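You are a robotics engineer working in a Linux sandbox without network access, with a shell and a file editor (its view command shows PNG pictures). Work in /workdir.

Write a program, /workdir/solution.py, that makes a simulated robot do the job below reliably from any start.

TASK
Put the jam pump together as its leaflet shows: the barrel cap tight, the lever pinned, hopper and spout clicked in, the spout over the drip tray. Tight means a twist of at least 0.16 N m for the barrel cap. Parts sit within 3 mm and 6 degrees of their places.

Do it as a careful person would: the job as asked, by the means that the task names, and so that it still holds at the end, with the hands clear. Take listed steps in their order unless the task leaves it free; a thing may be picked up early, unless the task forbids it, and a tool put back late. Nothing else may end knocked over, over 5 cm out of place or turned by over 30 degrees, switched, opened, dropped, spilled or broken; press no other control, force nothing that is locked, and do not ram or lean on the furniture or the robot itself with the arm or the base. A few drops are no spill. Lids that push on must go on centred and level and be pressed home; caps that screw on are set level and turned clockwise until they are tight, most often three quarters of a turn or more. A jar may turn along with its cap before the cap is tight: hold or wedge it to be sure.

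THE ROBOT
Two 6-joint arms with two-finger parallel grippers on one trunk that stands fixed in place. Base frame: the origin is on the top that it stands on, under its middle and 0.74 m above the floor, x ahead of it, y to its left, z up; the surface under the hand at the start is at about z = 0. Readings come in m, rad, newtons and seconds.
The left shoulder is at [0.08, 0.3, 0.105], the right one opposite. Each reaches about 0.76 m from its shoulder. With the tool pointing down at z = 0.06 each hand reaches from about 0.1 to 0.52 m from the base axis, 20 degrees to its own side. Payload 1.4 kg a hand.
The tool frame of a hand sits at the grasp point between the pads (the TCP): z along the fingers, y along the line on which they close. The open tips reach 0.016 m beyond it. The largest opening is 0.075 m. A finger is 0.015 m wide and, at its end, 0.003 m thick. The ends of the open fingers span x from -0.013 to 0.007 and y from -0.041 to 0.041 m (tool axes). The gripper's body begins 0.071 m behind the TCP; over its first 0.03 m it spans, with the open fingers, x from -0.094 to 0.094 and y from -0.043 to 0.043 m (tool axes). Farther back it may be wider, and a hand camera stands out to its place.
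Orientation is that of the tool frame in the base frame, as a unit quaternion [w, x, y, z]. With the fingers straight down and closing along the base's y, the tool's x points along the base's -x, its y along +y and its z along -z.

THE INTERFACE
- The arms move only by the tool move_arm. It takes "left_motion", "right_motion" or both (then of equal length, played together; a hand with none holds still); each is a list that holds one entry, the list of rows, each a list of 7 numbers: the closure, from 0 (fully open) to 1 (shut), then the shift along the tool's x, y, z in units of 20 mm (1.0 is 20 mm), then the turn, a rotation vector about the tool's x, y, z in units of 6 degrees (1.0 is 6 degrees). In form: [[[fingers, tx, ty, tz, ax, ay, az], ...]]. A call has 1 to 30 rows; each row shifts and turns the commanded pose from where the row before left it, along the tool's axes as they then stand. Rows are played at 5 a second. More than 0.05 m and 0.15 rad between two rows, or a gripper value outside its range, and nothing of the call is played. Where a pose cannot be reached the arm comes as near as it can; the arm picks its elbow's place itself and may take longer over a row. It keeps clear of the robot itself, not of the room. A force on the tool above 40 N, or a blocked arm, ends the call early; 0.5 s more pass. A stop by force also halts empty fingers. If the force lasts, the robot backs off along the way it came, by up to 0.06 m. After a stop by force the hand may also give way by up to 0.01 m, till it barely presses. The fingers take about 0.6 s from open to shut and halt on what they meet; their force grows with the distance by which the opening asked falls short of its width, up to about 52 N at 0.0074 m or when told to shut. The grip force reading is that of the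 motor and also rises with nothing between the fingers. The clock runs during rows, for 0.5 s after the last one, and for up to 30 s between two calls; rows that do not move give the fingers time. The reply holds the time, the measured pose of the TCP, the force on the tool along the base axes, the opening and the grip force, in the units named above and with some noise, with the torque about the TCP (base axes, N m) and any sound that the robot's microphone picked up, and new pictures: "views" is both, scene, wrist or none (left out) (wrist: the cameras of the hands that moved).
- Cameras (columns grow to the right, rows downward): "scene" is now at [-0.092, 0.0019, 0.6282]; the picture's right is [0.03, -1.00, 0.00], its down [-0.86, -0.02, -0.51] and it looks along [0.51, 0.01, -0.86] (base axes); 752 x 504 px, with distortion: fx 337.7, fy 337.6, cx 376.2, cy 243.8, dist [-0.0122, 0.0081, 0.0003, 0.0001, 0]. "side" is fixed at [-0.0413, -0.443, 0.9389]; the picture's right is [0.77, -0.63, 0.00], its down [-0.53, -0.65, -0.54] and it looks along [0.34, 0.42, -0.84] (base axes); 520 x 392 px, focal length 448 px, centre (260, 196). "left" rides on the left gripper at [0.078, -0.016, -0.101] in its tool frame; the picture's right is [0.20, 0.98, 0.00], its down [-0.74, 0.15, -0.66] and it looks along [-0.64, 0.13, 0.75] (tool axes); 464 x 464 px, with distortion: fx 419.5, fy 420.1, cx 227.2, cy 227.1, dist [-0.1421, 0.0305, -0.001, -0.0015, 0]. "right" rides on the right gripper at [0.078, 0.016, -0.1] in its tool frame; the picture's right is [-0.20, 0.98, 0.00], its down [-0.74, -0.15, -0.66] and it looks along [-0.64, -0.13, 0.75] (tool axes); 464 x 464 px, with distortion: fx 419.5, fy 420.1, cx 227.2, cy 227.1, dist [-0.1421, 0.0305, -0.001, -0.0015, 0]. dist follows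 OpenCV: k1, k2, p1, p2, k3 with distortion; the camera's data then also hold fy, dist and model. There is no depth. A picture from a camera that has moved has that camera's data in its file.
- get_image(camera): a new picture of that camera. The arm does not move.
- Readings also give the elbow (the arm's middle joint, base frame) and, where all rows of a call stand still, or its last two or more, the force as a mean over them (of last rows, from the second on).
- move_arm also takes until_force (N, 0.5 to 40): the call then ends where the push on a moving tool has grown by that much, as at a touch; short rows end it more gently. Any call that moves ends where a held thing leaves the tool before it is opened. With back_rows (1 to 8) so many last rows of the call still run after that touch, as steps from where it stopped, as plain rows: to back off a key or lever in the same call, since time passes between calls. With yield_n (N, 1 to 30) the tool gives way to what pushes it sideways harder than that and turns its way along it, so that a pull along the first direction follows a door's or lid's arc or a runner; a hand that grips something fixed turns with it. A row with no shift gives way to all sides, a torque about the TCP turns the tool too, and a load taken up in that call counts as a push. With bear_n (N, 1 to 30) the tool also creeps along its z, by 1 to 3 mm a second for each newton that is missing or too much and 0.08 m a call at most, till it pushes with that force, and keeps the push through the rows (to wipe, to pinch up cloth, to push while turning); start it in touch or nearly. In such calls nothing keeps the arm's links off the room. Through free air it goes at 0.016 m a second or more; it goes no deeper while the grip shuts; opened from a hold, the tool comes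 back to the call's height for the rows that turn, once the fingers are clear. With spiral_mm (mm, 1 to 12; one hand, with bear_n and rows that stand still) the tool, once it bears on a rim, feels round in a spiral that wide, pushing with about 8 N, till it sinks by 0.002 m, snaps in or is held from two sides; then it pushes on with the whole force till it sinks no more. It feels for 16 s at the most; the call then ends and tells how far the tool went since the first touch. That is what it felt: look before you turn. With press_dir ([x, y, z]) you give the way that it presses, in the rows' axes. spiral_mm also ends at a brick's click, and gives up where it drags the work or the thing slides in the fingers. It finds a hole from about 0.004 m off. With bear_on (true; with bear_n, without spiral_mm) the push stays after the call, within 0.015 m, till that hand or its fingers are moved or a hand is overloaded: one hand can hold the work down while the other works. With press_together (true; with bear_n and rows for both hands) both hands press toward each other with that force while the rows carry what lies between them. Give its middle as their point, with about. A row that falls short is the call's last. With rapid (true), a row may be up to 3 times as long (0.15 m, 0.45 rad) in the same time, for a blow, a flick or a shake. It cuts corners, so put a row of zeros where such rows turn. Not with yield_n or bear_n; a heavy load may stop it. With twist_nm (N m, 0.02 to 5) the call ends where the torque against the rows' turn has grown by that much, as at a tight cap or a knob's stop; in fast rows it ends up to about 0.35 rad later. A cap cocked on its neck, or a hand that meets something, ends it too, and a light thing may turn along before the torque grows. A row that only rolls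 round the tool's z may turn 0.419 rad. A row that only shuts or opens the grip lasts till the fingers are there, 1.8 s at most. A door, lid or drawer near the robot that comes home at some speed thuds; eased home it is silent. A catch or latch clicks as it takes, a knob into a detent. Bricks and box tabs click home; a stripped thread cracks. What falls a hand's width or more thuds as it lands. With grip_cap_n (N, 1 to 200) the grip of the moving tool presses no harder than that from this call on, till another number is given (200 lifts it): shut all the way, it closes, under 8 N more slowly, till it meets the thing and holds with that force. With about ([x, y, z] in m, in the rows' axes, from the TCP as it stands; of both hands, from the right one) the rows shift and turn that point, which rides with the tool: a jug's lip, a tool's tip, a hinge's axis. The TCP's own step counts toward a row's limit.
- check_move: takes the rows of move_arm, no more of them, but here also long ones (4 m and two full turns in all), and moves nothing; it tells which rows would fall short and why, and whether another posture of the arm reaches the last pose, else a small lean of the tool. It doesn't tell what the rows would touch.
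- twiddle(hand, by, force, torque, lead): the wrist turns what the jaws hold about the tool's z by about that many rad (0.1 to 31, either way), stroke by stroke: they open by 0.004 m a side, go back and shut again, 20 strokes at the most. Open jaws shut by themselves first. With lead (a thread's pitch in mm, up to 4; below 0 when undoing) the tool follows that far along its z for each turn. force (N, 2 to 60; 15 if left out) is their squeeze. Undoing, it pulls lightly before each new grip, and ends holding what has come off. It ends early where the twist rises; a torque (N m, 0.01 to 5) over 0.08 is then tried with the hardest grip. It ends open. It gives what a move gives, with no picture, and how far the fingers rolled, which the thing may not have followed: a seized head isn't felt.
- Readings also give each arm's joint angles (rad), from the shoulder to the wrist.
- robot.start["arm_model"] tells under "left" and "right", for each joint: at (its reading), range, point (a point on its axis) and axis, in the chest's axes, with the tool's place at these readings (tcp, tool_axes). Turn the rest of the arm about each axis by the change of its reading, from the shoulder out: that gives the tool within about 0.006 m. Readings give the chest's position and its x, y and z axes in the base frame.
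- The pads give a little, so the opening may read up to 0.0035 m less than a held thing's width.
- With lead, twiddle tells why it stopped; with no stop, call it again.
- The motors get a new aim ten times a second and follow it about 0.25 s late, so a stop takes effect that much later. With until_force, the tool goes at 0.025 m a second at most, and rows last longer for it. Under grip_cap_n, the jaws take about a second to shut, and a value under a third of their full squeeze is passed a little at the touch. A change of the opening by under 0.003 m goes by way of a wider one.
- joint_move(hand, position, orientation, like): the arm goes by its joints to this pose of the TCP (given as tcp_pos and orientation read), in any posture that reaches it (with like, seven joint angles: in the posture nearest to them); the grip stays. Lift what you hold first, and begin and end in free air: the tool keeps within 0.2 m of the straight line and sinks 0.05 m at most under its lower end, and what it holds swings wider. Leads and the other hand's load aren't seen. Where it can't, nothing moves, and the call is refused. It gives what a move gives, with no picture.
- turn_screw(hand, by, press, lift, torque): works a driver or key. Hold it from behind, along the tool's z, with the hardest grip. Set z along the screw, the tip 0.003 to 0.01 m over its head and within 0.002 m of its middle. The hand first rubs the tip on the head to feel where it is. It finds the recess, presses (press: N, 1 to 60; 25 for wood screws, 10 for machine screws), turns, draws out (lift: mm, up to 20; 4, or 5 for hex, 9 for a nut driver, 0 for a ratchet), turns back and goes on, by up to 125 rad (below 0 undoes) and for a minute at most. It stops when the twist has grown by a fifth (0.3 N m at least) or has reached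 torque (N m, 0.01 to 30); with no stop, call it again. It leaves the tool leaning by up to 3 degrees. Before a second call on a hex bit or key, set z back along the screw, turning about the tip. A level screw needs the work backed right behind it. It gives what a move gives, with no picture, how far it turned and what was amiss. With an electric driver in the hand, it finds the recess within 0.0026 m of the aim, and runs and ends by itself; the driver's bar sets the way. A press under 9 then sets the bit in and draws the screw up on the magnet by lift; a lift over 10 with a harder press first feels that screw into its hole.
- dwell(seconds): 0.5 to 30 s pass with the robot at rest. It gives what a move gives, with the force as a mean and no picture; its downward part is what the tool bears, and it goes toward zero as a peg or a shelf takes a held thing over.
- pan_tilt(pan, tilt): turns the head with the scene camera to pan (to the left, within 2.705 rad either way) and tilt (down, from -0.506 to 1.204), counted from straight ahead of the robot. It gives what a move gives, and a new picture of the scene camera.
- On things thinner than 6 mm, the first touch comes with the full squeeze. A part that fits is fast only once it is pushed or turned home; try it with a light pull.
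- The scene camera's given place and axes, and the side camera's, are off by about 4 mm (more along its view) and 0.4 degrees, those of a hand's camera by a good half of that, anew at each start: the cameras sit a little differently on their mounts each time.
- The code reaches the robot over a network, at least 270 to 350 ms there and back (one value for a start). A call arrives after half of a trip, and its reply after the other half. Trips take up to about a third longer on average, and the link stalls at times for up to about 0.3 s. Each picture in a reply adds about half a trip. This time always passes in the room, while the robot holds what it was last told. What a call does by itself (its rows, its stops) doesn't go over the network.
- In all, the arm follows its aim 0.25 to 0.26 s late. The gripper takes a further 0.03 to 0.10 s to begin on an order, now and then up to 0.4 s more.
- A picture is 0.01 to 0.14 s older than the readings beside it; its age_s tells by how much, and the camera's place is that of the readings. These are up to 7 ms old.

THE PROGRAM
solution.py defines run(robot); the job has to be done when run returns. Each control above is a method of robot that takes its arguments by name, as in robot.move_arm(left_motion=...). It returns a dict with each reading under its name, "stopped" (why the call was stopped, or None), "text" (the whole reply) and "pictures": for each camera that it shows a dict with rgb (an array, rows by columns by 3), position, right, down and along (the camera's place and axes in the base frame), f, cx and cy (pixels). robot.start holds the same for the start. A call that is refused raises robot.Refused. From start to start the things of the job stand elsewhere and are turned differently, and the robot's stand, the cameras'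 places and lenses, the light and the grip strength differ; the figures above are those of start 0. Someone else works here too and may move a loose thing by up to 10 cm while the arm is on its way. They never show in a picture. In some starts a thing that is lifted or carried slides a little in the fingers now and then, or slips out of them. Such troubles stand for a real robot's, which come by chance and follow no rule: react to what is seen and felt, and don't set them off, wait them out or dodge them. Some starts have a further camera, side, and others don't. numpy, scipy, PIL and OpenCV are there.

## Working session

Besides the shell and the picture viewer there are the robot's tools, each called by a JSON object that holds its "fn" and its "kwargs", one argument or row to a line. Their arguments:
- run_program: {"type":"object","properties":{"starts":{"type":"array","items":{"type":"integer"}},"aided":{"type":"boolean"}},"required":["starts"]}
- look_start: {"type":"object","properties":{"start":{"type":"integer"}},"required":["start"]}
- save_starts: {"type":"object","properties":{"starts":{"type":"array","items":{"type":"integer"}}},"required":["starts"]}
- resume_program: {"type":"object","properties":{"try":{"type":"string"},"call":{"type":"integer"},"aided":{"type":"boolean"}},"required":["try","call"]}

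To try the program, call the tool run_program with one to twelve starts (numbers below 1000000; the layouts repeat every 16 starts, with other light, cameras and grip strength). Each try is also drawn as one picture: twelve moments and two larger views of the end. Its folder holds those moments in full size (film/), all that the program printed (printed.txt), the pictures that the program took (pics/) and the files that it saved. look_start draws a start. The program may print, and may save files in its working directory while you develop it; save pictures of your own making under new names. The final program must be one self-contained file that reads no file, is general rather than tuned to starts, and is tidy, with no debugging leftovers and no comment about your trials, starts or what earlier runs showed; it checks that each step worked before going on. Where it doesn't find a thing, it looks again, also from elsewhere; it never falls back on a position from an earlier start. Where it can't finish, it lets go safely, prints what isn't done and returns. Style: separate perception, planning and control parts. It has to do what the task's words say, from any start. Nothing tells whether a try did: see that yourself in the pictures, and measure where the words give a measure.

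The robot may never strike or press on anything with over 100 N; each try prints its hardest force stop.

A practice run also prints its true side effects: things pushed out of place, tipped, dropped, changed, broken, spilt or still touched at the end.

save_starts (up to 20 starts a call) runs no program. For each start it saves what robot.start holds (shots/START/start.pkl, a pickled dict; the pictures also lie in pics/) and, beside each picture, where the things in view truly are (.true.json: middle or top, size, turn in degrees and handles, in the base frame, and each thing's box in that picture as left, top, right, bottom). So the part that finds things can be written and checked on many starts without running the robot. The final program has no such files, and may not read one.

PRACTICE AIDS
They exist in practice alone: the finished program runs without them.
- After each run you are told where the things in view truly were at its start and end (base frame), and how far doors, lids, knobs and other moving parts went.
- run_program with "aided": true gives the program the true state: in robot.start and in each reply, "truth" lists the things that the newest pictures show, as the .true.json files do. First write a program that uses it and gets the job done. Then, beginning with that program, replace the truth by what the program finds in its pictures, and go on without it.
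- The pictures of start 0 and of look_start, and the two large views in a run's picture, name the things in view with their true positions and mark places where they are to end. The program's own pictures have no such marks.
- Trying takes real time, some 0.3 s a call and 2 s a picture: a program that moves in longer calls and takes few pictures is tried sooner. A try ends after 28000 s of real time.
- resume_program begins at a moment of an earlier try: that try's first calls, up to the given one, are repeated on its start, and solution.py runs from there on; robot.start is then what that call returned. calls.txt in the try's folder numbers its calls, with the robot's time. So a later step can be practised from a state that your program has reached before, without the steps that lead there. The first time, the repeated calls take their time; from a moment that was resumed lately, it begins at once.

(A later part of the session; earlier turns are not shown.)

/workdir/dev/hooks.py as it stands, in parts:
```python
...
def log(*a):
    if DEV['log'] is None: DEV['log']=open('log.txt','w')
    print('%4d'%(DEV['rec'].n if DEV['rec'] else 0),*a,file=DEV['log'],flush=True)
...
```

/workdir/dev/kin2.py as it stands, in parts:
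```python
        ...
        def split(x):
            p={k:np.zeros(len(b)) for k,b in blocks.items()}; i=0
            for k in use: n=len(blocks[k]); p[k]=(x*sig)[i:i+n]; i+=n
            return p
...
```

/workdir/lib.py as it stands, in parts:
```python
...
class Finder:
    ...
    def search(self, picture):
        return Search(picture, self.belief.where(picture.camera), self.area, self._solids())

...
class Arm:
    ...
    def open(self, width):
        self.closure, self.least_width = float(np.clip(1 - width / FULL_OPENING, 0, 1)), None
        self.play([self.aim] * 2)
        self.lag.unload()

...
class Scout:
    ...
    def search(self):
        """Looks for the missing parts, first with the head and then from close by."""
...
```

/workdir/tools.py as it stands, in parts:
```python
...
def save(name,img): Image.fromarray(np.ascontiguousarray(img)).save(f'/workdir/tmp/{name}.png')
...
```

```bash
cd /workdir && sed -n '/STEP tray/,/STEP ball/p' runs/021_start85/log.txt | grep -v "fit . \(lid\|hopper\|lever\|cap\|piston\|spout\|pin\|cage\|ball\|leaflet\)\|misses" | cut -c1-190 | head -75; grep -n "def tray_shape" -A22 src/22_parts.py; grep -n "TRAY_BAY" src/22_parts.py
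```

```text
  64 STEP tray
  65   MOVE tray 1.10 left ('-33/30', array([-6.6, 47.6, 22.4])) False  0.1s
  66     route left 2 0.0s
  70      fit l tray OK  sup 0.82 n 187 sur 1.2 d [-1.2  1.6  1.5] [ 0.1  0.1 -0.2] vs truth [-2.8  0.9 -0.7]
  71     settle 1 calls [-0.4  1.1 -0.7] 0.38 deg sag [-0. -1.  0. -3. -0. -1.] play [2. 2. 4. 2. 2. 2.]
  72      fit l tray OK  sup 0.81 n 224 sur 1.5 d [ 0.6 -0.6  0.3] [-0.   0.2  0. ] vs truth [-2.4  0.6 -0.7]
  75     settle 3 calls [-0.  -1.1 -0.3] 0.14 deg sag [-0. -2.  2. -1.  1.  0.] play [1. 3. 1. 2. 1. 1.]
  76     shut w 2.4 F 29.3 True
  78      fit l tray OK  sup 0.83 n 160 sur 2.4 d [-10.6  -0.1  -0.9] [-0.1 21.5 -1.2] vs truth [-8.4  2.  -1.7]
  78     route left 4 0.1s
  84      fit l tray OK  sup 0.79 n 162 sur 3.9 d [ 0.8 -0.2 -0.9] [-0.1  1.5  0.1] vs truth [-6.4 -1.6 -4.7]
  84      fit l base BAD sup 0.54 n 508 sur 1.1 d [0.4 0.2 0.8] [-0.  -0.  -0.1] vs truth [ 2.1  1.1 -0.1]
  89     settle 5 calls [-1.2  0.3 -0.8] 0.29 deg sag [ 0. -2. -3. -3.  4.  1.] play [1. 3. 1. 2. 0. 1.]
  90      fit l tray OK  sup 0.79 n 161 sur 2.6 d [-0.6  0.1 -0.7] [ 0.1 -0.5 -0.3] vs truth [-6.7 -1.  -5. ]
  90      fit l base OK  sup 0.68 n 441 sur 1.9 d [1.  0.2 0.9] [ 0.1 -0.2 -0.1] vs truth [ 2.1  1.  -0.1]
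  92     settle 2 calls [ 0.1  0.6 -0.3] 0.33 deg sag [-0. -2. -2. -3.  2.  1.] play [1. 3. 1. 2. 1. 1.]
  93      fit l tray OK  sup 0.79 n 160 sur 0.9 d [-0.5  0.  -0.2] [-0.  -0.1  0.2] vs truth [-7.4 -0.9 -6.2]
  93      fit l base OK  sup 0.67 n 441 sur 1.5 d [ 0.9  0.9 -0.2] [ 0.1 -0.1  0.1] vs truth [ 2.1  1.  -0.1]
  95     settle 2 calls [-0.  -0.4 -0.2] 0.18 deg sag [-0. -2. -2. -3.  2.  1.] play [1. 3. 1. 2. 1. 1.]
  95    push tray 1/52 in hand [ 16.5 -47.8  18.5] [   1.3 -127.5   -0.3] vs truth [-8.3 -1.9 -6. ]
  96     bear F0.0 at [-62.5  13.2  20. ] off [0.8 0.1 0.2] rot [ 0.  -0.1  0.3] Fread [ 0.4  0.3 -0.2] w 2.4 Tz -0.04
  97     bear F0.0 at [-62.6  12.9  17.9] off [ 0.7 -0.2  1. ] rot [-0.1 -0.2  0.3] Fread [0.6 0.1 0.3] w 2.4 Tz -0.04
  98     bear F0.0 at [-62.2  13.   15.5] off [ 1.1 -0.1  0.6] rot [-0.1 -0.1  0.3] Fread [-0.3  0.2  0.5] w 2.4 Tz 0.00
  99     bear F0.0 at [-62.2  12.7  14.6] off [ 1.1 -0.4  2.1] rot [-0.  -0.2  0.2] Fread [ 0.  -0.2  0.1] w 2.4 Tz 0.00
 100     bear F0.0 at [-62.   12.5  14.7] off [ 1.3 -0.6  3.1] rot [-0.1 -0.3  0.1] Fread [-0.6  0.6  0.8] w 2.4 Tz 0.00
 101     bear F2.5 at [-61.1  12.9  15.1] off [ 2.2 -0.2  3.5] rot [ 0.1 -0.5  0. ] Fread [ 1.2 -0.2  4.3] w 2.4 Tz -0.02
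 103      fit l tray OK  sup 0.84 n 160 sur 0.7 d [-0.3  0.4  1. ] [-0.4  1.7  1. ] vs truth [-7.5 -0.5 -4.8]
 105      fit l tray OK  sup 0.73 n 161 sur 0.6 d [ 0.5  0.  -0.1] [0.1 0.  0.8] vs truth [-7.1 -0.7 -4.3]
 105      fit l base OK  sup 0.66 n 410 sur 1.5 d [ 0.5 -0.2  0.9] [ 0.1 -0.1 -0.1] vs truth [ 2.1  1.  -0.1]
 107     settle 2 calls [0.3 0.5 1. ] 0.14 deg sag [-1. -2. -1. -7.  1. -1.] play [1. 3. 1. 1. 1. 2.]
 108      fit l tray OK  sup 0.70 n 161 sur 1.4 d [ 0.6 -0.2  0. ] [-0.3  0.1 -0.5] vs truth [-6.5  0.1 -5.2]
 108      fit l base OK  sup 0.68 n 470 sur 1.8 d [1.  1.2 0. ] [ 0.1 -0.   0. ] vs truth [ 2.1  1.  -0.1]
 109     settle 1 calls [0.2 0.  0.7] 0.36 deg sag [-1. -2. -2. -5.  1. -0.] play [1. 3. 2. 2. 1. 2.]
 110      fit l tray OK  sup 0.70 n 161 sur 0.9 d [ 0.  -0.2 -0.1] [-0.1  0.  -0.4] vs truth [-8.3 -1.6 -5.2]
 110      fit l base OK  sup 0.68 n 458 sur 2.0 d [-0.5 -1.1 -0.1] [ 0.  -0.1 -0.2] vs truth [ 2.   1.  -0.1]
 112     settle 2 calls [ 0.3 -0.5  0.5] 0.25 deg sag [-1. -2. -1. -5.  2. -0.] play [1. 3. 2. 2. 1. 2.]
 112    push tray 0/54 in hand [ 15.5 -47.6  18.1] [   0.  -125.7   -0.4] vs truth [-7.9 -2.  -5.5]
 113     bear F0.0 at [-62.9  13.4  18.6] off [0.4 0.3 0.2] rot [ 0.1  0.  -0.2] Fread [-0.1 -0.4 -0.5] w 2.4 Tz 0.03
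 114     bear F0.0 at [-62.8  12.9  16.5] off [ 0.5 -0.2  0.9] rot [-0.  0.  0.] Fread [-0.5  0.6 -0.3] w 2.4 Tz 0.00
 115     bear F0.0 at [-61.4  12.1  15.9] off [ 1.9 -1.   2.4] rot [-0.3 -0.2  0.1] Fread [ 1.2 -0.3  0.6] w 2.4 Tz -0.02
 116     bear F2.5 at [-61.1  11.9  16.3] off [ 2.2 -1.2  3.4] rot [-0.2 -0.5  0.1] Fread [ 0.7 -1.5  3. ] w 2.4 Tz -0.02
 119      fit l tray OK  sup 0.82 n 164 sur 2.7 d [ 2.3 -0.4  0.2] [-0.3  0.  -0.5] vs truth [-6.3 -0.4 -5.3]
 121      fit l tray OK  sup 0.74 n 162 sur 1.3 d [ 0.2 -0.1 -0.3] [-0.2 -0.   0. ] vs truth [-5.7 -0.2 -5.1]
 121      fit l base OK  sup 0.68 n 470 sur 1.8 d [1.4 1.1 0.6] [ 0.1 -0.1  0.1] vs truth [ 2.   1.  -0.2]
 125     settle 4 calls [ 0.4  0.4 -0.9] 0.17 deg sag [-0. -2. -2. -5.  0.  1.] play [1. 3. 1. 1. 1. 1.]
 125    push tray 1/54 in hand [ 15.1 -47.8  18.4] [   0.4 -125.7   -1. ] vs truth [-7.1 -2.  -5.2]
 126     bear F0.0 at [-62.6  11.4  18.4] off [0.7 0.3 0.7] rot [ 0.  -0.1  0.2] Fread [ 0.3 -0.6  0.5] w 2.4 Tz 0.01
 127     bear F0.0 at [-62.2  11.   16.7] off [ 1.1 -0.1  1.3] rot [-0.2 -0.2  0.2] Fread [-0.1  1.1  0.9] w 2.4 Tz -0.01
 128     bear F0.0 at [-60.9  12.2  16.2] off [2.4 1.1 2.6] rot [-0.2 -0.3  0.4] Fread [ 0.7 -1.1 -0. ] w 2.4 Tz 0.05
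 129     bear F2.5 at [-60.9  11.8  16. ] off [2.4 0.7 2.8] rot [-0.1 -0.3  0.4] Fread [0.9 0.5 1.6] w 2.4 Tz 0.03
 132      fit l tray OK  sup 0.83 n 161 sur 0.8 d [-0.3  0.  -0.1] [-0.1 -0.   0.3] vs truth [-6.9 -1.7 -5.6]
 134      fit l tray OK  sup 0.70 n 162 sur 0.8 d [ 0.2 -0.1 -0.2] [0.2 0.  0.1] vs truth [-6.9 -2.2 -5.2]
 134      fit l base OK  sup 0.68 n 456 sur 1.1 d [ 0.4 -0.7  0.5] [ 0.  -0.1 -0.1] vs truth [ 2.   1.  -0.2]
 137     settle 3 calls [ 0.1  0.3 -0.6] 0.15 deg sag [-1. -3.  0. -7. -0. -2.] play [1. 3. 2. 2. 1. 2.]
 137    push tray 0/54 in hand [ 15.2 -47.8  18.6] [   0.  -125.7   -0.7] vs truth [-6.2  0.1 -5.2]
 138     bear F0.0 at [-63.5  14.4  18. ] off [-0.2 -0.7  0.4] rot [-0.1  0.  -0.2] Fread [-1.   1.6 -1.3] w 2.4 Tz 0.07
 139     bear F0.0 at [-63.7  14.1  16.5] off [-0.4 -1.   1.5] rot [-0.5 -0.1 -0. ] Fread [-0.  -0.4 -0.7] w 2.4 Tz 0.01
 140     bear F0.0 at [-63.2  13.8  16.4] off [ 0.1 -1.3  2.8] rot [-0.3 -0.4 -0.3] Fread [ 0.2 -0.5 -0.8] w 2.4 Tz -0.01
 141     bear F2.5 at [-62.8  13.7  15.9] off [ 0.5 -1.4  2.6] rot [-0.3 -0.4 -0.2] Fread [-0.5  0.8  2.8] w 2.4 Tz 0.01
 144      fit l tray OK  sup 0.80 n 165 sur 3.2 d [ 3.1 -0.5  0.2] [-0.2  0.  -0.2] vs truth [-6.2 -0.8 -5.4]
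 146      fit l tray OK  sup 0.73 n 165 sur 1.2 d [ 1.1 -0.1 -0.4] [ 0. -0. -0.] vs truth [-5.8 -0.7 -5.1]
 146      fit l base OK  sup 0.68 n 468 sur 1.0 d [0.7 0.3 0.2] [ 0.1 -0.   0. ] vs truth [ 2.   1.  -0.2]
 147     settle 1 calls [-0.3  0.2 -0.2] 0.25 deg sag [-1. -2. -1. -5.  1. -1.] play [1. 3. 2. 2. 1. 2.]
 147    push tray 0/54 in hand [ 14.5 -47.8  19.1] [   0.2 -125.7   -1. ] vs truth [-7.  -2.4 -5.6]
 148     bear F0.0 at [-61.6  12.3  17.4] off [-0.   0.2 -0.9] rot [ 0.   0.  -0.2] Fread [ 0.3 -0.2  0.6] w 2.4 Tz 0.00
 149     bear F0.0 at [-61.1  10.9  16. ] off [ 0.5 -1.2  1.6] rot [-0.4 -0.3 -0.1] Fread [-0.4  0.2  0.6] w 2.4 Tz -0.04
 150     bear F0.0 at [-60.7  11.6  15.7] off [ 0.8 -0.5  2.7] rot [-0.3 -0.3 -0.1] Fread [0.1 0.6 0.6] w 2.4 Tz 0.00
 151     bear F2.5 at [-60.3  10.9  16. ] off [ 1.3 -1.2  3.3] rot [-0.3 -0.4  0.1] Fread [0.5 0.4 4.2] w 2.4 Tz -0.03
 154      fit l tray OK  sup 0.83 n 165 sur 1.4 d [ 1.1 -0.2 -0. ] [-0.2 -0.1 -0.1] vs truth [-5.  -1.  -5.4]
 156      fit l tray OK  sup 0.71 n 165 sur 1.2 d [ 0.7 -0.  -0.4] [ 0.1  0.1 -0.1] vs truth [-5.9 -2.1 -5.2]
 156      fit l base OK  sup 0.67 n 472 sur 0.8 d [ 0.1 -0.5  0.4] [ 0.  -0.  -0.1] vs truth [ 2.   0.9 -0.2]
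 160     settle 4 calls [ 0.2 -0.2 -0.7] 0.19 deg sag [-1. -3. -1. -7.  0. -1.] play [1. 3. 2. 2. 1. 1.]
 160    push tray 1/54 in hand [ 14.4 -47.7  19.4] [   0.5 -125.7   -1.1] vs truth [-4.9 -0.  -5.1]
 161     bear F0.0 at [-64.8  14.   18.1] off [ 0.2 -0.1  0.4] rot [-0.1 -0.   0.1] Fread [-0.1 -1.4  0.5] w 2.4 Tz 0.03
 162     bear F0.0 at [-64.3  13.3  16.6] off [ 0.7 -0.8  1.5] rot [-0.3 -0.2  0.1] Fread [-0.2  0.5  0.8] w 2.4 Tz 0.01
37:def tray_shape():
38-    s = Shape(2.0, "grey")
39-    s.rounded_rectangle(26.2, 48.2, 6.7, 17)
40-    s.rounded_rectangle(25.0, 47.0, 5.5, 17)
41-    s.rounded_rectangle(25.4, 47.5, 6.7, 0)
42-    s.box(-25.2, 25.2, -47.2, 47.2, 0, 16.5)
43-    return s
44-
45-
46-def ball_shape():
47-    s = Shape(colour="red")
48-    s.sphere((0, 0, 8), 7.8)
49-    return s
50-
51-
52-def cage_shape():
53-    s = Shape(1.2, "blue")
54-    s.drum(0, 0, 17.4, 0, 6.5, rims=[(17.4, 6.5), (17.4, 1.5)])
55-    s.drum(0, 0, 5.9, 6.5, 29, rims=[(5.4, 30)])
56-    return s
57-
58-
59-def piston_shape():
5:NECK, BARREL, SOCKET, HINGE, TRAY_BAY = (54.3, 52.3), (5.3, -52.1), (-9.9, 14.2), (80.7, -52.1), (-63.3, 13.1)
```

```bash
cd /workdir && cat dev/crops.py; cat dev/snaps.py; cat dev/snap.py | head -30; cat src/30_edges.py
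```

```text
"usage: crops.py run name half call... -> tmp/a.png; crops round the fitted part"
from dev.scans import *
run,name,H=sys.argv[1],sys.argv[2],int(sys.argv[3]); calls=list(map(int,sys.argv[4:]))
R={n:r for n,k,a,r in read(run)}; ims=[]; F={f[0]:f for f in fits(run) if f[2]==name}
for n in calls:
    f=F[n]; p=Picture(R[n]['pictures'][f[1].split()[0]]); P=f[3] if f[4] is None else f[4]
    im=draw(p,[(SHAPES[name],P,(),(0,255,0) if f[5] else (255,0,0))],k=1,flip=False); c=np.clip(p.project(apply(P,np.mean(SHAPES[name].bounds,0))).astype(int),H,464-H)
    ims.append(label(np.ascontiguousarray(im[c[1]-H:c[1]+H,c[0]-H:c[0]+H][::-1,::-1]),n))
    print(n,[(t['centre'],t.get('tilt'),t.get('foot_top_z')) for t in R[n].get('truth') or [] if NAME.get(t['name'])==name])
save('a',grid(ims,int(os.environ.get('N',4))))
"snaps(run) -> (call, hand, stack, belief, picture, truth so far)"
from dev.scans import *
def snaps(run):
    R={n:r for n,k,a,r in read(run)}; f=open(f'/workdir/runs/{run}/snaps.pkl','rb'); T={}; seen=-1
    while True:
        try: n,h,stack,v=pickle.load(f)
        except EOFError: return
        for m in range(seen+1,n+1):
            for t in R.get(m,{}).get('truth') or []: T[NAME.get(t['name'],t['name'])]=t
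        seen=n; b=Belief.__new__(Belief); vars(b).update(v)
        class L:
            def __call__(s,n=n,h=h,b=b):
                p=Picture(R[n]['pictures'][h],h+' camera'); p.blocked=gripper_mask(p,b.local(p.camera),b.openings[h]); return p
        yield n,h,stack,b,L(),dict(T)
def middle(name,F):
    lo,hi=SHAPES[name].bounds; return apply(F,(-.0255,0,.0205) if name=='spout' else (lo+hi)/2)
def runs(pat): return [r.split('/')[-1] for r in sorted(glob.glob('/workdir/runs/'+pat))]
np.set_printoptions(linewidth=200,suppress=True,precision=1)
"replays a run through its own solution.py and dumps the belief before each wrist picture is used (snaps.pkl)"
import sys,os,pickle,importlib.util; sys.path.insert(0,'/workdir')
from dev.rec import read
run=sys.argv[1]; R=read(run)
os.makedirs('/workdir/tmp/rp/'+run,exist_ok=True); os.chdir('/workdir/tmp/rp/'+run)
spec=importlib.util.spec_from_file_location('sol','/workdir/runs/%s/solution.py'%run); S=importlib.util.module_from_spec(spec); sys.modules['sol']=S; spec.loader.exec_module(S)
out=open('/workdir/runs/%s/snaps.pkl'%run,'wb')
@S.wrapm(S.Arm,'look')
def _(o,s):
    p=o(s); import inspect
    pickle.dump((S.DEV['rec'].n,s.hand,[f.function for f in inspect.stack(0)[2:9] if f.function not in('_','<lambda>')],vars(s.belief)),out); out.flush(); return p
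class Fake:
    class Refused(Exception): pass
    def __init__(s): s.start=R[0][3]; s.i=0
    def __getattr__(s,k):
        def f(**a):
            s.i+=1
            if s.i>=len(R): raise S.Halt
            n,kk,aa,r=R[s.i]
            if kk!=k or a.keys()!=aa.keys(): print('diverged',s.i); raise S.Halt
            return r
        return f
F=Fake(); S.run(F); print(run,F.i,len(R))
os.system('rm -rf /workdir/tmp/rp/'+run)
# ======================================================================================
# Perception, part 1: pictures, and fitting shapes to their edges
# ======================================================================================

MAP_BORDER = 110


class Picture:
    """One picture with its lens and the camera's place as the robot reads it."""

    def __init__(self, data, camera=None):
        self.camera = camera
        self.rgb = np.asarray(data["rgb"])[..., :3]
        self.height, self.width = self.rgb.shape[:2]
        self.focal = np.array([data["f"], data.get("fy", data["f"])])
        self.centre = np.array([data["cx"], data["cy"]])
        self.dist = np.array(data.get("dist", np.zeros(5)), float)
        axes = np.array([data["right"], data["down"], data["along"]]).T
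        self.frame = pose(data["position"], Rotation.from_matrix(axes).as_matrix())
        self.blocked = np.zeros(self.rgb.shape[:2], bool)
        self.tone = cv2.GaussianBlur(np.log(self.rgb.astype(np.float32) + 22), (0, 0), 0.7)
        self._edge_maps = None

    def project(self, points):
        """Pixels of points that are given in the camera's axes."""
        depth = np.maximum(points[..., 2], 1e-3)
        x, y = np.clip(points[..., 0] / depth, -1.5, 1.5), np.clip(points[..., 1] / depth, -1.5, 1.5)
        k1, k2, p1, p2, _ = self.dist
        r2 = x * x + y * y
        gain = 1 + r2 * (k1 + k2 * r2)
        return np.stack([x * gain + 2 * p1 * x * y + p2 * (r2 + 2 * x * x),
                         y * gain + p1 * (r2 + 2 * y * y) + 2 * p2 * x * y], -1) * self.focal + self.centre

    def rays(self, pixels):
        """Directions, in the camera's axes, of pixels."""
        matrix = np.array([[self.focal[0], 0, self.centre[0]], [0, self.focal[1], self.centre[1]], [0, 0, 1]])
        flat = cv2.undistortPoints(np.asarray(pixels, float).reshape(-1, 1, 2), matrix, self.dist)[:, 0]
        return np.c_[flat, np.ones(len(flat))]

    def shows(self, pixels, border=3):
        """Which pixels lie in the picture and are not covered by the hand."""
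        size = np.array([self.width, self.height])
        inside = ((pixels >= border) & (pixels <= size - 1 - border)).all(-1)
        index = np.clip(np.rint(pixels).astype(int), 0, size - 1)
        return inside & ~self.blocked[index[..., 1], index[..., 0]]

    def forget_edges(self):
        self._edge_maps = None

    def edge_maps(self):
        """Edge strength, from 0 to 1, across each of eight directions, with an empty border."""
        if self._edge_maps is None:
            gx = cv2.Sobel(self.tone, cv2.CV_32F, 1, 0, scale=0.125)
            gy = cv2.Sobel(self.tone, cv2.CV_32F, 0, 1, scale=0.125)
            xx, yy, xy = (gx * gx).mean(2), (gy * gy).mean(2), (gx * gy).mean(2)
            size = strength(np.sqrt(xx + yy)) * ~self.blocked
            maps = []
            for angle in np.arange(8) * math.pi / 8:
                c, s = math.cos(angle), math.sin(angle)
                share = (c * c * xx + 2 * c * s * xy + s * s * yy) / (xx + yy + 1e-9)
                maps.append((size * share ** 3).astype(np.float32))
            self._edge_maps = np.pad(maps, ((0, 0), (MAP_BORDER, MAP_BORDER), (MAP_BORDER, MAP_BORDER)))
        return self._edge_maps


def strength(gradient):
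    return gradient ** 2 / (gradient ** 2 + 0.022 ** 2)


def seen_edges(picture, shape, placed, others=()):
    """The shape's visible edge points, with their pixels and normals, when it is placed so in the camera's axes."""
    back = inv(placed)
    points, tangents = shape.edges_from(back[:3, 3])
    local = apply(placed, points)
    pixels = picture.project(local)
    ahead = picture.project(apply(placed, points + 1e-4 * tangents)) - pixels
    length = np.linalg.norm(ahead, axis=1)
    keep = picture.shows(pixels) & (local[:, 2] > 0.02) & (length * local[:, 2] > 0.2e-4 * picture.focal[0])
    keep[keep] = ~shape.hides(points[keep], back[:3, 3], -0.5 * MM)
    for other, other_placed, grow in others:
        other_back = inv(other_placed)
        keep[keep] = ~other.hides(apply(other_back, local[keep]), other_back[:3, 3], grow)
    normals = np.c_[-ahead[keep, 1], ahead[keep, 0]] / length[keep, None]
    return points[keep], pixels[keep], normals, keep


def nearest_edges(picture, pixels, normals, sigma):
    """For each pixel the offset along its normal to the likeliest edge, and that edge's weight."""
    steps = np.arange(-math.ceil(5 * sigma) - 3, math.ceil(5 * sigma) + 4) * 0.5
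    profile = 0
    for slide in (-1.2, 0.0, 1.2):
        base = pixels + slide * np.c_[normals[:, 1], -normals[:, 0]]
        grid = (base[:, None] + steps[None, :, None] * normals[:, None]).astype(np.float32)
        profile = profile + cv2.remap(picture.tone, grid, None, cv2.INTER_LINEAR, borderMode=cv2.BORDER_REPLICATE)
    slope = np.sqrt(((profile[:, 3:] - profile[:, :-3]) ** 2).mean(2)) / 4.5
    steps = steps[:-3] + 0.75
    before, here, after = slope[:, :-2], slope[:, 1:-1], slope[:, 2:]
    offset = steps[1:-1] + 0.25 * (before - after) / np.minimum(before - 2 * here + after, -1e-9)
    weight = np.where((here >= before) & (here > after), strength(here) * np.exp(-0.5 * (offset / sigma) ** 2), 0)
    best = weight.argmax(1)
    rows = np.arange(len(pixels))
    found = weight[rows, best] > 0
    return np.where(found, offset[rows, best], 0), weight[rows, best]


def edge_jacobian(picture, placed, points, normals):
    """How far each edge pixel moves along its normal for a small motion of the shape in its own axes."""
    local = apply(placed, points)
    pixels = picture.project(local)
    slope = np.stack([((picture.project(local + 1e-5 * axis) - pixels) * normals).sum(1) for axis in np.eye(3)], 1)
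    slope = slope @ placed[:3, :3] / 1e-5
    return np.c_[slope, np.cross(points, slope)]


class Fit:
    """A shape's pose in the camera's axes, what the picture tells about it, and how well the edges agree."""

    def __init__(self, placed, information, support, count):
        self.placed, self.information, self.support, self.count = placed, information, support, count
        self.surprise = 0.0


def refine(picture, shape, start, expected, covariance, others=(), sigmas=(3, 3, 2, 2, 1.4, 1.0, 1.0)):
    """Pulls the shape onto the edges near start, held back by a prior on its pose."""
    placed, prior = start, np.linalg.inv(covariance)
    information, support, count = np.zeros((6, 6)), 0.0, 0
    for sigma in sigmas:
        points, pixels, normals, _ = seen_edges(picture, shape, placed, others)
        count = len(points)
        if count < 8:
            return Fit(placed, np.zeros((6, 6)), 0.0, count)
        offset, weight = nearest_edges(picture, pixels, normals, sigma)
        jacobian = edge_jacobian(picture, placed, points, normals)
        weighted = jacobian.T * weight / (1.0 + count / 150)
        information = weighted @ jacobian
        step = np.linalg.solve(information + prior, weighted @ offset + prior @ log6(inv(placed) @ expected))
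        placed, support = placed @ exp6(step), weight.mean()
    return Fit(placed, information, support, count)


def slide_over(plane, pixels, reach, most=300):
    """The mean of a bordered map under the pixels, for each shift of them by up to reach."""
    total = np.zeros((2 * reach + 1, 2 * reach + 1), np.float32)
    pick = np.linspace(0, len(pixels) - 1, min(len(pixels), most)).astype(int)
    for k, (x, y) in zip(pick, np.rint(pixels[pick]).astype(int) + MAP_BORDER - reach):
        total += plane(k)[y:y + 2 * reach + 1, x:x + 2 * reach + 1]
    return total / max(len(pick), 1)


def best_shifts(picture, shape, placed, reach, others=(), count=3, bonus=0.0):
    """The best (score, pose) when the shape's outline is slid over the picture by up to reach pixels."""
    points, pixels, normals, _ = seen_edges(picture, shape, placed, others)
    if len(points) < 8:
        return []
    maps = picture.edge_maps()
    bins = np.rint(np.arctan2(normals[:, 1], normals[:, 0]) * 8 / math.pi).astype(int) % 8
    score = cv2.GaussianBlur(slide_over(lambda k: maps[bins[k]], pixels, reach) + bonus, (0, 0), 1.0)
    rows, columns = np.nonzero(score == ndimage.maximum_filter(score, 7))
    middle = apply(placed, points.mean(0))
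    pixel, out = picture.project(middle), []
    for k in np.argsort(-score[rows, columns])[:count]:
        ray = picture.rays(pixel + (columns[k] - reach, rows[k] - reach))[0]
        out.append((float(score[rows[k], columns[k]]), shifted(placed, ray * middle[2] - middle)))
    return out


def start_poses(picture, shape, expected, covariance, others):
    """Poses that cover the ways in which the outline may be deformed, and how far it may be shifted in pixels."""
    points, pixels, _, _ = seen_edges(picture, shape, expected, others)
    if len(points) < 8:
        return [], 0
    root = np.linalg.cholesky(covariance)
    moved = np.array([picture.project(apply(expected @ exp6(column), points)) - pixels for column in root.T])
    slide = moved.mean(1)
    warp = (moved - slide[:, None]).reshape(6, -1) / math.sqrt(len(points))
    ways, sizes, _ = np.linalg.svd(warp, full_matrices=False)
    counts = np.minimum(np.floor(sizes[:3] / 1.1), (3, 2, 1))
    grid = itertools.product(*(np.arange(-n, n + 1) * 2.6 / (n + 0.5) for n in counts))
    reach = min(MAP_BORDER, int(3.2 * np.linalg.norm(slide, 2)) + 5)
    return [expected @ exp6(root @ ways[:, :3] @ np.array(g)) for g in grid], reach


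def locate(picture, shape, expected, covariance, others=()):
    """The best fit of a shape whose pose in the camera's axes is roughly known; None if it is out of view."""
    starts, reach = start_poses(picture, shape, expected, covariance, others)
    if not starts:
        return None
    found = sorted((hit for start in starts for hit in best_shifts(picture, shape, start, reach, others)),
                   key=lambda hit: -hit[0])
    prior = np.linalg.inv(covariance)
    fits = [refine(picture, shape, start, expected, covariance, others)
            for start in [expected] + [placed for _, placed in found[:3]]]
    most = max(fit.count for fit in fits) + 1
    for fit in fits:
        offset = log6(inv(expected) @ fit.placed)
        fit.surprise = math.sqrt(offset @ prior @ offset)
    return max(fits, key=lambda fit: fit.support * (fit.count / most) ** 0.3 - 0.004 * fit.surprise ** 2)
```

```bash
cd /workdir && N=3 python -m dev.crops 021_start84 tray 200 58 62 75 && cp tmp/a.png tmp/a84.png && N=3 python -m dev.crops 021_start85 tray 200 72 78 103
```

```text
58 [([0.103, -0.054, 0.009], 0, [0.0, 0.017])]
62 [([0.103, -0.054, 0.05], 0, [0.041, 0.059])]
75 [([0.293, 0.032, 0.025], 2, [0.015, 0.034])]
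72 [([0.194, -0.133, 0.009], 0, [0.0, 0.017])]
78 [([0.192, -0.129, 0.052], 1, [0.042, 0.061])]
103 [([0.34, -0.052, 0.029], 23, [0.011, 0.047])]
```

```bash
cd /workdir && python -c "
from PIL import Image
a=Image.open('tmp/a84.png'); b=Image.open('tmp/a.png'); c=Image.new('RGB',(a.width,a.height+b.height)); c.paste(a,(0,0)); c.paste(b,(0,a.height)); c.save('tmp/a.png')"
```

```text
(no output)
```

View /workdir/tmp/a.png

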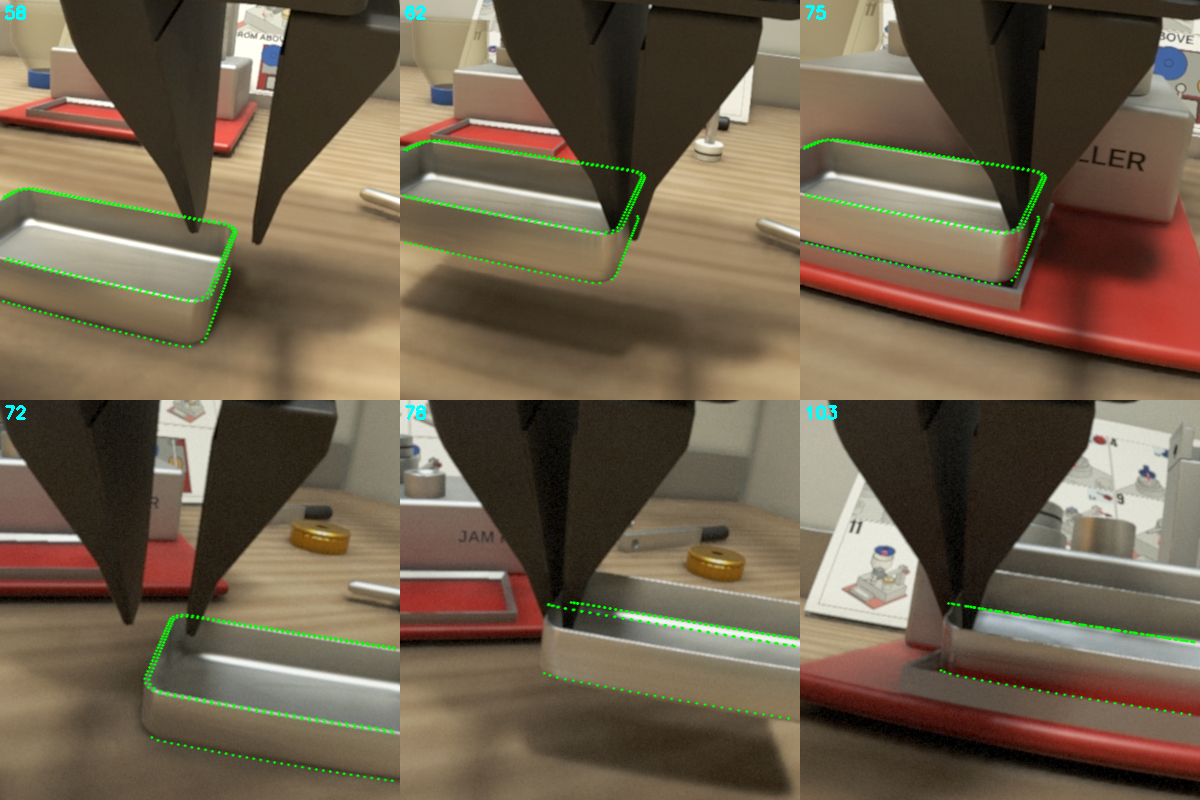

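```bash
cd /workdir && cat > tmp/v.py <<'EOF'
import re,glob,numpy as np,collections
np.set_printoptions(linewidth=200,suppress=True,precision=1)
D=collections.defaultdict(list)
for f in sorted(glob.glob('runs/019_*/log.txt')+glob.glob('runs/02[01]_*/log.txt')):
    run=f.split('/')[1]; first={}
    for l in open(f):
        m=re.search(r'push (\w+) (\S+) .*vs truth \[(.*)\]',l)
        if m: first.setdefault(m[1],(m[2],np.array(m[3].split(),float)))
        m=re.search(r'inserted (\w+) short (\S+)',l)
        if m and m[1] in first: D[m[1]].append((run[-2:],*first.pop(m[1]),float(m[2])))
for r in D['tray']: print(*r)
for n,v in D.items():
    E=np.array([r[2] for r in v]); S=np.array([r[3] for r in v]); print(n,len(v),'med',np.median(E,0),'sd',E.std(0),'short',np.percentile(S,[0,10,50,90,100]))
EOF
python tmp/v.py; sed -n 1,36p src/22_parts.py; grep -n "def base_shape" -A52 src/22_parts.py | grep -n -i "bay\|frame"
```

```text
48 91/31 [ 1.5 -0.4 -0.4] -0.6
49 90/29 [ 1.7  1.3 -0.9] 1.5
52 1/28 [ 3.3 -1.4 -1.6] 2.3
52 90/25/7 [ 2.1 -1.6 -1.1] 0.9
53 0/28 [ 4.2 -0.7 -1.9] 3.2
55 90/35 [ 0.8  2.5 -0.5] 1.1
57 -90/25 [ 1.1 -0.3 -0.5] -0.5
59 90/5/-1 [0.7 1.1 0. ] 2.2
62 90/30 [ 1.8 -1.4 -0.7] 1.1
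66 -90/30 [-0.4 -0.6 -1.2] -0.4
67 0/9 [ 2.  -0.8 -2.3] -2.1
70 -90/18 [-0.7  0.5 -1.5] -0.0
72 -90/-10 [-0.1 -1.9 -2.5] 0.8
74 -90/25 [ 0.1  1.  -1.1] -0.1
76 90/30 [ 0.5 -0.1  3.9] 0.1
77 -56/15 [-1.1 -2.  -1.6] 0.2
79 1/29 [ 4.1 -0.3 -2.1] 3.0
80 -90/25 [ 0.3 -2.1 -0. ] 0.2
81 -90/30 [ 0.8  0.2 -0.4] 0.3
84 0/28 [ 3.   0.6 -1.8] 3.4
85 1/52 [-8.3 -1.9 -6. ] -3.3
87 90/40 [ 1.7  1.3 -1.2] -0.2
88 -88/-19/2 [ 0.3  0.4 -6. ] 0.3
89 -90/25 [-0.6 -0.4 -0.9] -0.1
91 90/2/-1 [-0.1 -0.   0.4] 1.0
92 90/31 [-0.9 -0.4 -0.3] -0.3
94 89/30 [-0.2  0.4 -1.3] 1.1
tray 27 med [ 0.7 -0.3 -1.1] sd [2.3 1.1 1.8] short [-3.3 -0.5  0.3  2.6  3.4]
cage 29 med [ 0.5  0.4 -1.3] sd [1.1 0.7 1.9] short [-3.8 -1.2 -0.8  1.8  4.6]
piston 27 med [0.1 0.2 0.2] sd [0.7 0.6 0.8] short [-0.5 -0.2  0.2  1.9  3.1]
cap 26 med [ 1.4  0.2 -0.2] sd [0.7 0.5 0.4] short [-0.4 -0.2  0.   0.3  0.5]
lever 27 med [0.4 0.  0.7] sd [1.6 0.7 1.5] short [-0.6  0.6  1.1  2.2  4.8]
pin 30 med [ 1.4 -1.1 -0.5] sd [1.5 2.1 2.3] short [-3.1 -2.1 -0.3  4.4 28.2]
spout 40 med [ 1.1  0.1 -0.9] sd [1.1 1.3 0.8] short [-0.7  0.   0.   0.   4.7]
hopper 26 med [0.9 0.3 0.1] sd [0.8 0.8 3. ] short [0. 0. 0. 0. 0.]
lid 25 med [-0.1  0.7 -0.7] sd [0.6 0.7 0.4] short [-9.6 -0.5 -0.2  0.6  0.9]
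# ======================================================================================
# The pump's parts. Each frame lies on the table under its part; the base's x points to its back.
# ======================================================================================

NECK, BARREL, SOCKET, HINGE, TRAY_BAY = (54.3, 52.3), (5.3, -52.1), (-9.9, 14.2), (80.7, -52.1), (-63.3, 13.1)
DECK_HEIGHT, HINGE_HEIGHT = 59.7, 149.0


def base_shape():
    s = Shape(2.5, "red")
    s.slab(-98, 98, -98, 98, 0.7, 10.7, 4)
    s.colour = None
    s.slab(-24.7, 91.3, -87.9, 87.9, 10.7, DECK_HEIGHT, 1.5)
    s.rectangle(-94.1, -32.5, -38.8, 65, 16.7, trim=1)
    s.rectangle(-92.1, -34.5, -36.8, 63, 16.7, trim=1)
    s.spacing, deck = 2.0, DECK_HEIGHT
    s.drum(*NECK, 27, deck, 76.8, rims=[(27, 76.8), (27, deck)])
    s.drum(*NECK, 22.9, 76.8, 92.3, rims=[(22.9, 92.3), (17.6, 91.6)])
    s.drum(*BARREL, 19.2, deck, 110, rims=[(18, 111.9), (15.2, 111.9), (19.2, deck)])
    s.drum(*SOCKET, 13, deck, 74.6, rims=[(12.8, 74.6), (8.7, 74.6), (13, deck)])
    front, back, right, left, floor, top = 68.9, 96.0, -65.8, -38.3, 140.0, 165.1
    s.box(front, back, right, left, deck, floor)
    s.line((front, right, floor), (front, left, floor))
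    s.line((front, right, deck), (front, left, deck))
    for y, inward in ((right, 1), (left, -1)):
        s.box(front, back, *sorted((y, y + 7.2 * inward)), floor, top)
        s.line((front, y, deck), (front, y, top))
        s.line((back, y, deck), (back, y, top))
        s.line((front, y + 7.2 * inward, floor), (front, y + 7.2 * inward, top - 3))
        s.line((front, y, top), (back, y, top))
        s.line((front, y + 4.8 * inward, top), (back, y + 4.8 * inward, top))
        s.line((front, y, deck), (back - 5, y, deck))
        s.circle((HINGE[0], y, HINGE_HEIGHT), 4.3, EY)
    return s
```

```bash
cd /workdir && cat > tmp/v.py <<'EOF'
import re,glob,numpy as np,collections
np.set_printoptions(linewidth=200,suppress=True,precision=1)
for f in sorted(glob.glob('runs/019_*/log.txt')+glob.glob('runs/02[01]_*/log.txt')):
    run=f.split('/')[1]; held=None; cur=None; prev=None
    for l in open(f):
        m=re.search(r'MOVE (\w+)',l)
        if m: cur=m[1]; held=None
        if 'shut w' in l and 'True' in l: held=cur
        if 'inserted' in l and held!='lever' or 'TROUBLE' in l or 'seating' in l: held=None
        m=re.search(r'(\d+) +fit (\w) (\w+) (OK |BAD) sup (\S+) n (\d+) sur (\S+) d \[(.*?)\] \[(.*?)\] vs truth \[(.*)\]',l)
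        if m and m[3]==cur:
            d,r,e=(np.array(m[k].split(),float) for k in(8,9,10))
            if held==m[3] and m[4]=='OK ' and m[3]!='ball' and (np.linalg.norm(d)>4.5 or np.linalg.norm(r)>5): print(run[-2:],m[1],m[3],m[5],m[6],m[7],d,r,'before',prev,'after',e)
            prev=e
EOF
python tmp/v.py
```

```text
48 447 pin 0.86 59 1.7 [-1.5  1.   1.7] [ 4.4 -0.7  4.1] before [ 1.8 -2.1  0.1] after [-1.3  0.5  0.9]
49 175 piston 0.63 139 2.6 [-10.5   1.   -7.9] [ 1.3 10.5  0. ] before [ 0.3 -0.8 -0. ] after [-2.  -2.2  9.4]
49 536 spout 0.73 126 2.8 [ 0.6  0.2 -0.5] [-0.5  1.4 -7.3] before [ 4.4  1.4 -0.6] after [ 1.   3.1 -1.1]
52 71 tray 0.72 164 2.7 [ 3.8 -0.3 -2.8] [ 0.4 -0.7  0.5] before [ 1.3 -0.8 -0.8] after [ 3.4 -3.  -0.2]
52 89 tray 0.83 162 0.9 [-1.   0.1  0.6] [-0.1  5.1  0.1] before [ 4.3 -1.  -1.7] after [ 4.2 -0.7 -1.5]
52 259 cap 0.87 164 1.5 [ 0.4 -0.2 -4.5] [-0.3  0.1 -0.1] before [ 2.9 -0.6  0.1] after [ 2.6  1.3 -0.8]
52 408 lever 0.63 73 1.7 [-2.4  3.  -7.9] [4.4 5.3 0.7] before [ 4.2 -1.5 -0.1] after [ 2.   1.2 -2.5]
52 492 pin 0.93 41 2.8 [ 1.2 -1.3 -6.7] [-18.5  -0.5  -2.4] before [ 0.5 -1.1  0.7] after [ 5.2 -0.5 -8.2]
53 70 tray 0.85 171 3.9 [ 6.5 -0.4 -2.3] [ 0.  -1.6  0.1] before [ 0.6 -0.3 -0.8] after [ 3.3 -1.8  0.2]
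53 366 lever 0.93 116 2.2 [-5.  -5.1  1.1] [-0.1  0.1 -0.2] before [ 0.2 -0.2  2.2] after [-3.  -3.3 -0.1]
53 419 lever 0.80 139 3.0 [ 1.7 -1.3 -0.1] [-1.   6.7 -1.6] before [1.1 1.2 0.4] after [3.6 1.5 9. ]
53 421 lever 0.87 193 3.8 [ 0.7  0.5 -2.2] [ 1.2 -6.   1.6] before [3.6 1.5 9. ] after [ 1.3 -0.4  1.2]
55 149 cage 0.84 155 3.7 [-1.2  0.1 -4.4] [-0.3  0.6 -0. ] before [ 1.2  1.6 -0.6] after [ 0.9  1.8 -0.1]
55 191 piston 0.62 127 2.5 [-24.5  -4.2  -3.3] [-3.4 17.8 -0.7] before [ 3.   1.  18.1] after [-0.6  0.9 10.2]
55 197 piston 0.80 92 2.9 [-12.3  -0.8  -8.8] [-0.9 10.9 -0.3] before [-0.6  0.9 10.2] after [-0.9  3.   0.5]
55 209 piston 0.81 86 1.8 [-12.6  -0.1   1.3] [-0.2 10.3  0.4] before [-0.9  3.   0.5] after [-0.8  2.9  1.8]
55 447 lever 0.82 165 3.2 [ 1.5 -1.4 -2. ] [-2.3  6.7 -1.7] before [ 2.  -0.2  1.1] after [4.  1.4 7.9]
55 449 lever 0.90 155 2.1 [ 3.7 -0.2 -3.4] [-1.2 -1.3  0.2] before [-0.1  0.4  4.3] after [ 0.4 -0.2  1.9]
55 628 lid 0.86 280 3.7 [  0.5  -0.1 -11.8] [-0.2 -0.8 -0.1] before [ 1.1  2.2 -0.8] after [1.  1.  0.3]
57 176 cage 0.88 32 2.4 [-8.8 -0.4  3.2] [-0.3 14.6 -0.6] before [ 1.3  0.4 -0.8] after [-2.3  2.9  1. ]
57 684 lid 0.78 251 0.8 [-3.2 -0.5  0.3] [-0.9  5.2 -0.2] before [ 0.7  0.7 -0.6] after [ 0.5  1.2 -0.9]
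59 412 piston 0.69 158 3.1 [ -3.8   0.1 -10.4] [ 0.3  4.2 -0. ] before [ 1.5 -0.4  0.1] after [1.4 1.8 4.6]
59 717 lever 0.90 160 3.7 [-1.1 -1.2 -5.3] [-0.6  5.6  1.5] before [2.2 0.5 0.4] after [1.7 1.7 7.9]
59 812 spout 0.71 105 2.9 [ 1.1 -0.1 -0.2] [ 0.1 -0.7 -6.8] before [-2.1  0.  -0.1] after [2.5 2.  0.2]
62 251 cage 0.78 108 3.2 [-11.2   0.7  -7.8] [0.9 9.5 0.4] before [-0.4 -0.5  8.2] after [-7.2 -7.4 -0.8]
62 610 spout 0.69 136 2.6 [-1.9 -0.4  2.8] [-0.3 -1.  -6.3] before [ 1.4 -0.5 -0.5] after [ 0.4 -0.4 -0.8]
70 60 tray 0.80 228 1.3 [ 0.4 -1.9 -4.4] [ 0.1 -0.1  0.6] before [-2.4 -0.2 -0.1] after [-0.4  1.3 -0.6]
72 169 piston 0.77 232 1.9 [ 0.5  0.1 -8.9] [ 0.  -0.4  0. ] before [-0.  -0.6 10.4] after [0.1 0.9 0.5]
72 352 lever 0.85 110 1.0 [ 0.7 -0.   1.5] [-0.4 -5.5  1.1] before [-1.5  1.3 -1. ] after [-2.4  0.6  3.4]
76 103 tray 0.75 219 1.0 [ 0.8  1.7 -4.3] [ 1.5 -0.9  0.7] before [-0.1  1.   4.1] after [-1.5 -0.1 -0.2]
79 60 tray 0.79 184 3.4 [ 5.3 -0.5 -2.3] [-0.  -1.6 -0.5] before [ 0.3 -0.1 -0.8] after [ 4.6  0.4 -0.8]
79 190 piston 0.58 225 3.2 [-1.2  0.1 -4.5] [0.1 1.  0. ] before [-0.2  0.9  0. ] after [-0.2  2.1 12.6]
79 199 piston 0.84 146 1.9 [-5.4 -0.9 -8.5] [-0.5  5.6 -0.2] before [-1.   2.3 11.5] after [-0.5  1.5  2.2]
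79 247 cap 0.86 175 1.6 [ 0.  -0.2 -7.1] [-0.4  0.8 -0.2] before [-0.2 -0.5  0.9] after [1.3 0.9 0.4]
80 493 spout 0.75 104 2.5 [0.1 0.1 0.2] [ 0.2 -0.8  7.2] before [-1.4  3.6  0.5] after [ 2.9 -3.4 -0.5]
84 62 tray 0.85 189 3.2 [-5.1 -0.2 -1.7] [ 0.1  1.5 -0. ] before [-0.  -0.4 -0.7] after [ 4.6  0.2 -0.6]
84 336 lever 0.59 81 3.3 [-5.   0.6  0.2] [0.2 0.7 0.4] before [0.4 2.6 1. ] after [ 0.7 -0.5  2. ]
85 78 tray 0.83 160 2.4 [-10.6  -0.1  -0.9] [-0.1 21.5 -1.2] before [-2.4  0.6 -0.7] after [-8.4  2.  -1.7]
85 167 tray 0.82 172 1.6 [ 5.5 -0.2 -0. ] [-0.2 -0.  -1.7] before [-5.9 -2.1 -5.2] after [-0.1 -0.7 -5.9]
85 204 tray 0.92 143 1.4 [-1.5 -0.3 -6.9] [-0.5  2.7 -0.1] before [ 4.  -1.5 -4.8] after [  2.1  -1.6 -13.3]
88 72 tray 0.74 201 3.3 [ -0.7  -0.7 -11.2] [ 8.3 -1.3 -2.1] before [-1.3  0.5 -0.1] after [ 0.6  0.5 -4.2]
91 77 tray 0.72 212 3.5 [ 3.3  1.  -1.6] [-5.  -2.   1.3] before [ 0.3 -1.6 -0.7] after [-1.9  1.7  3.6]
```

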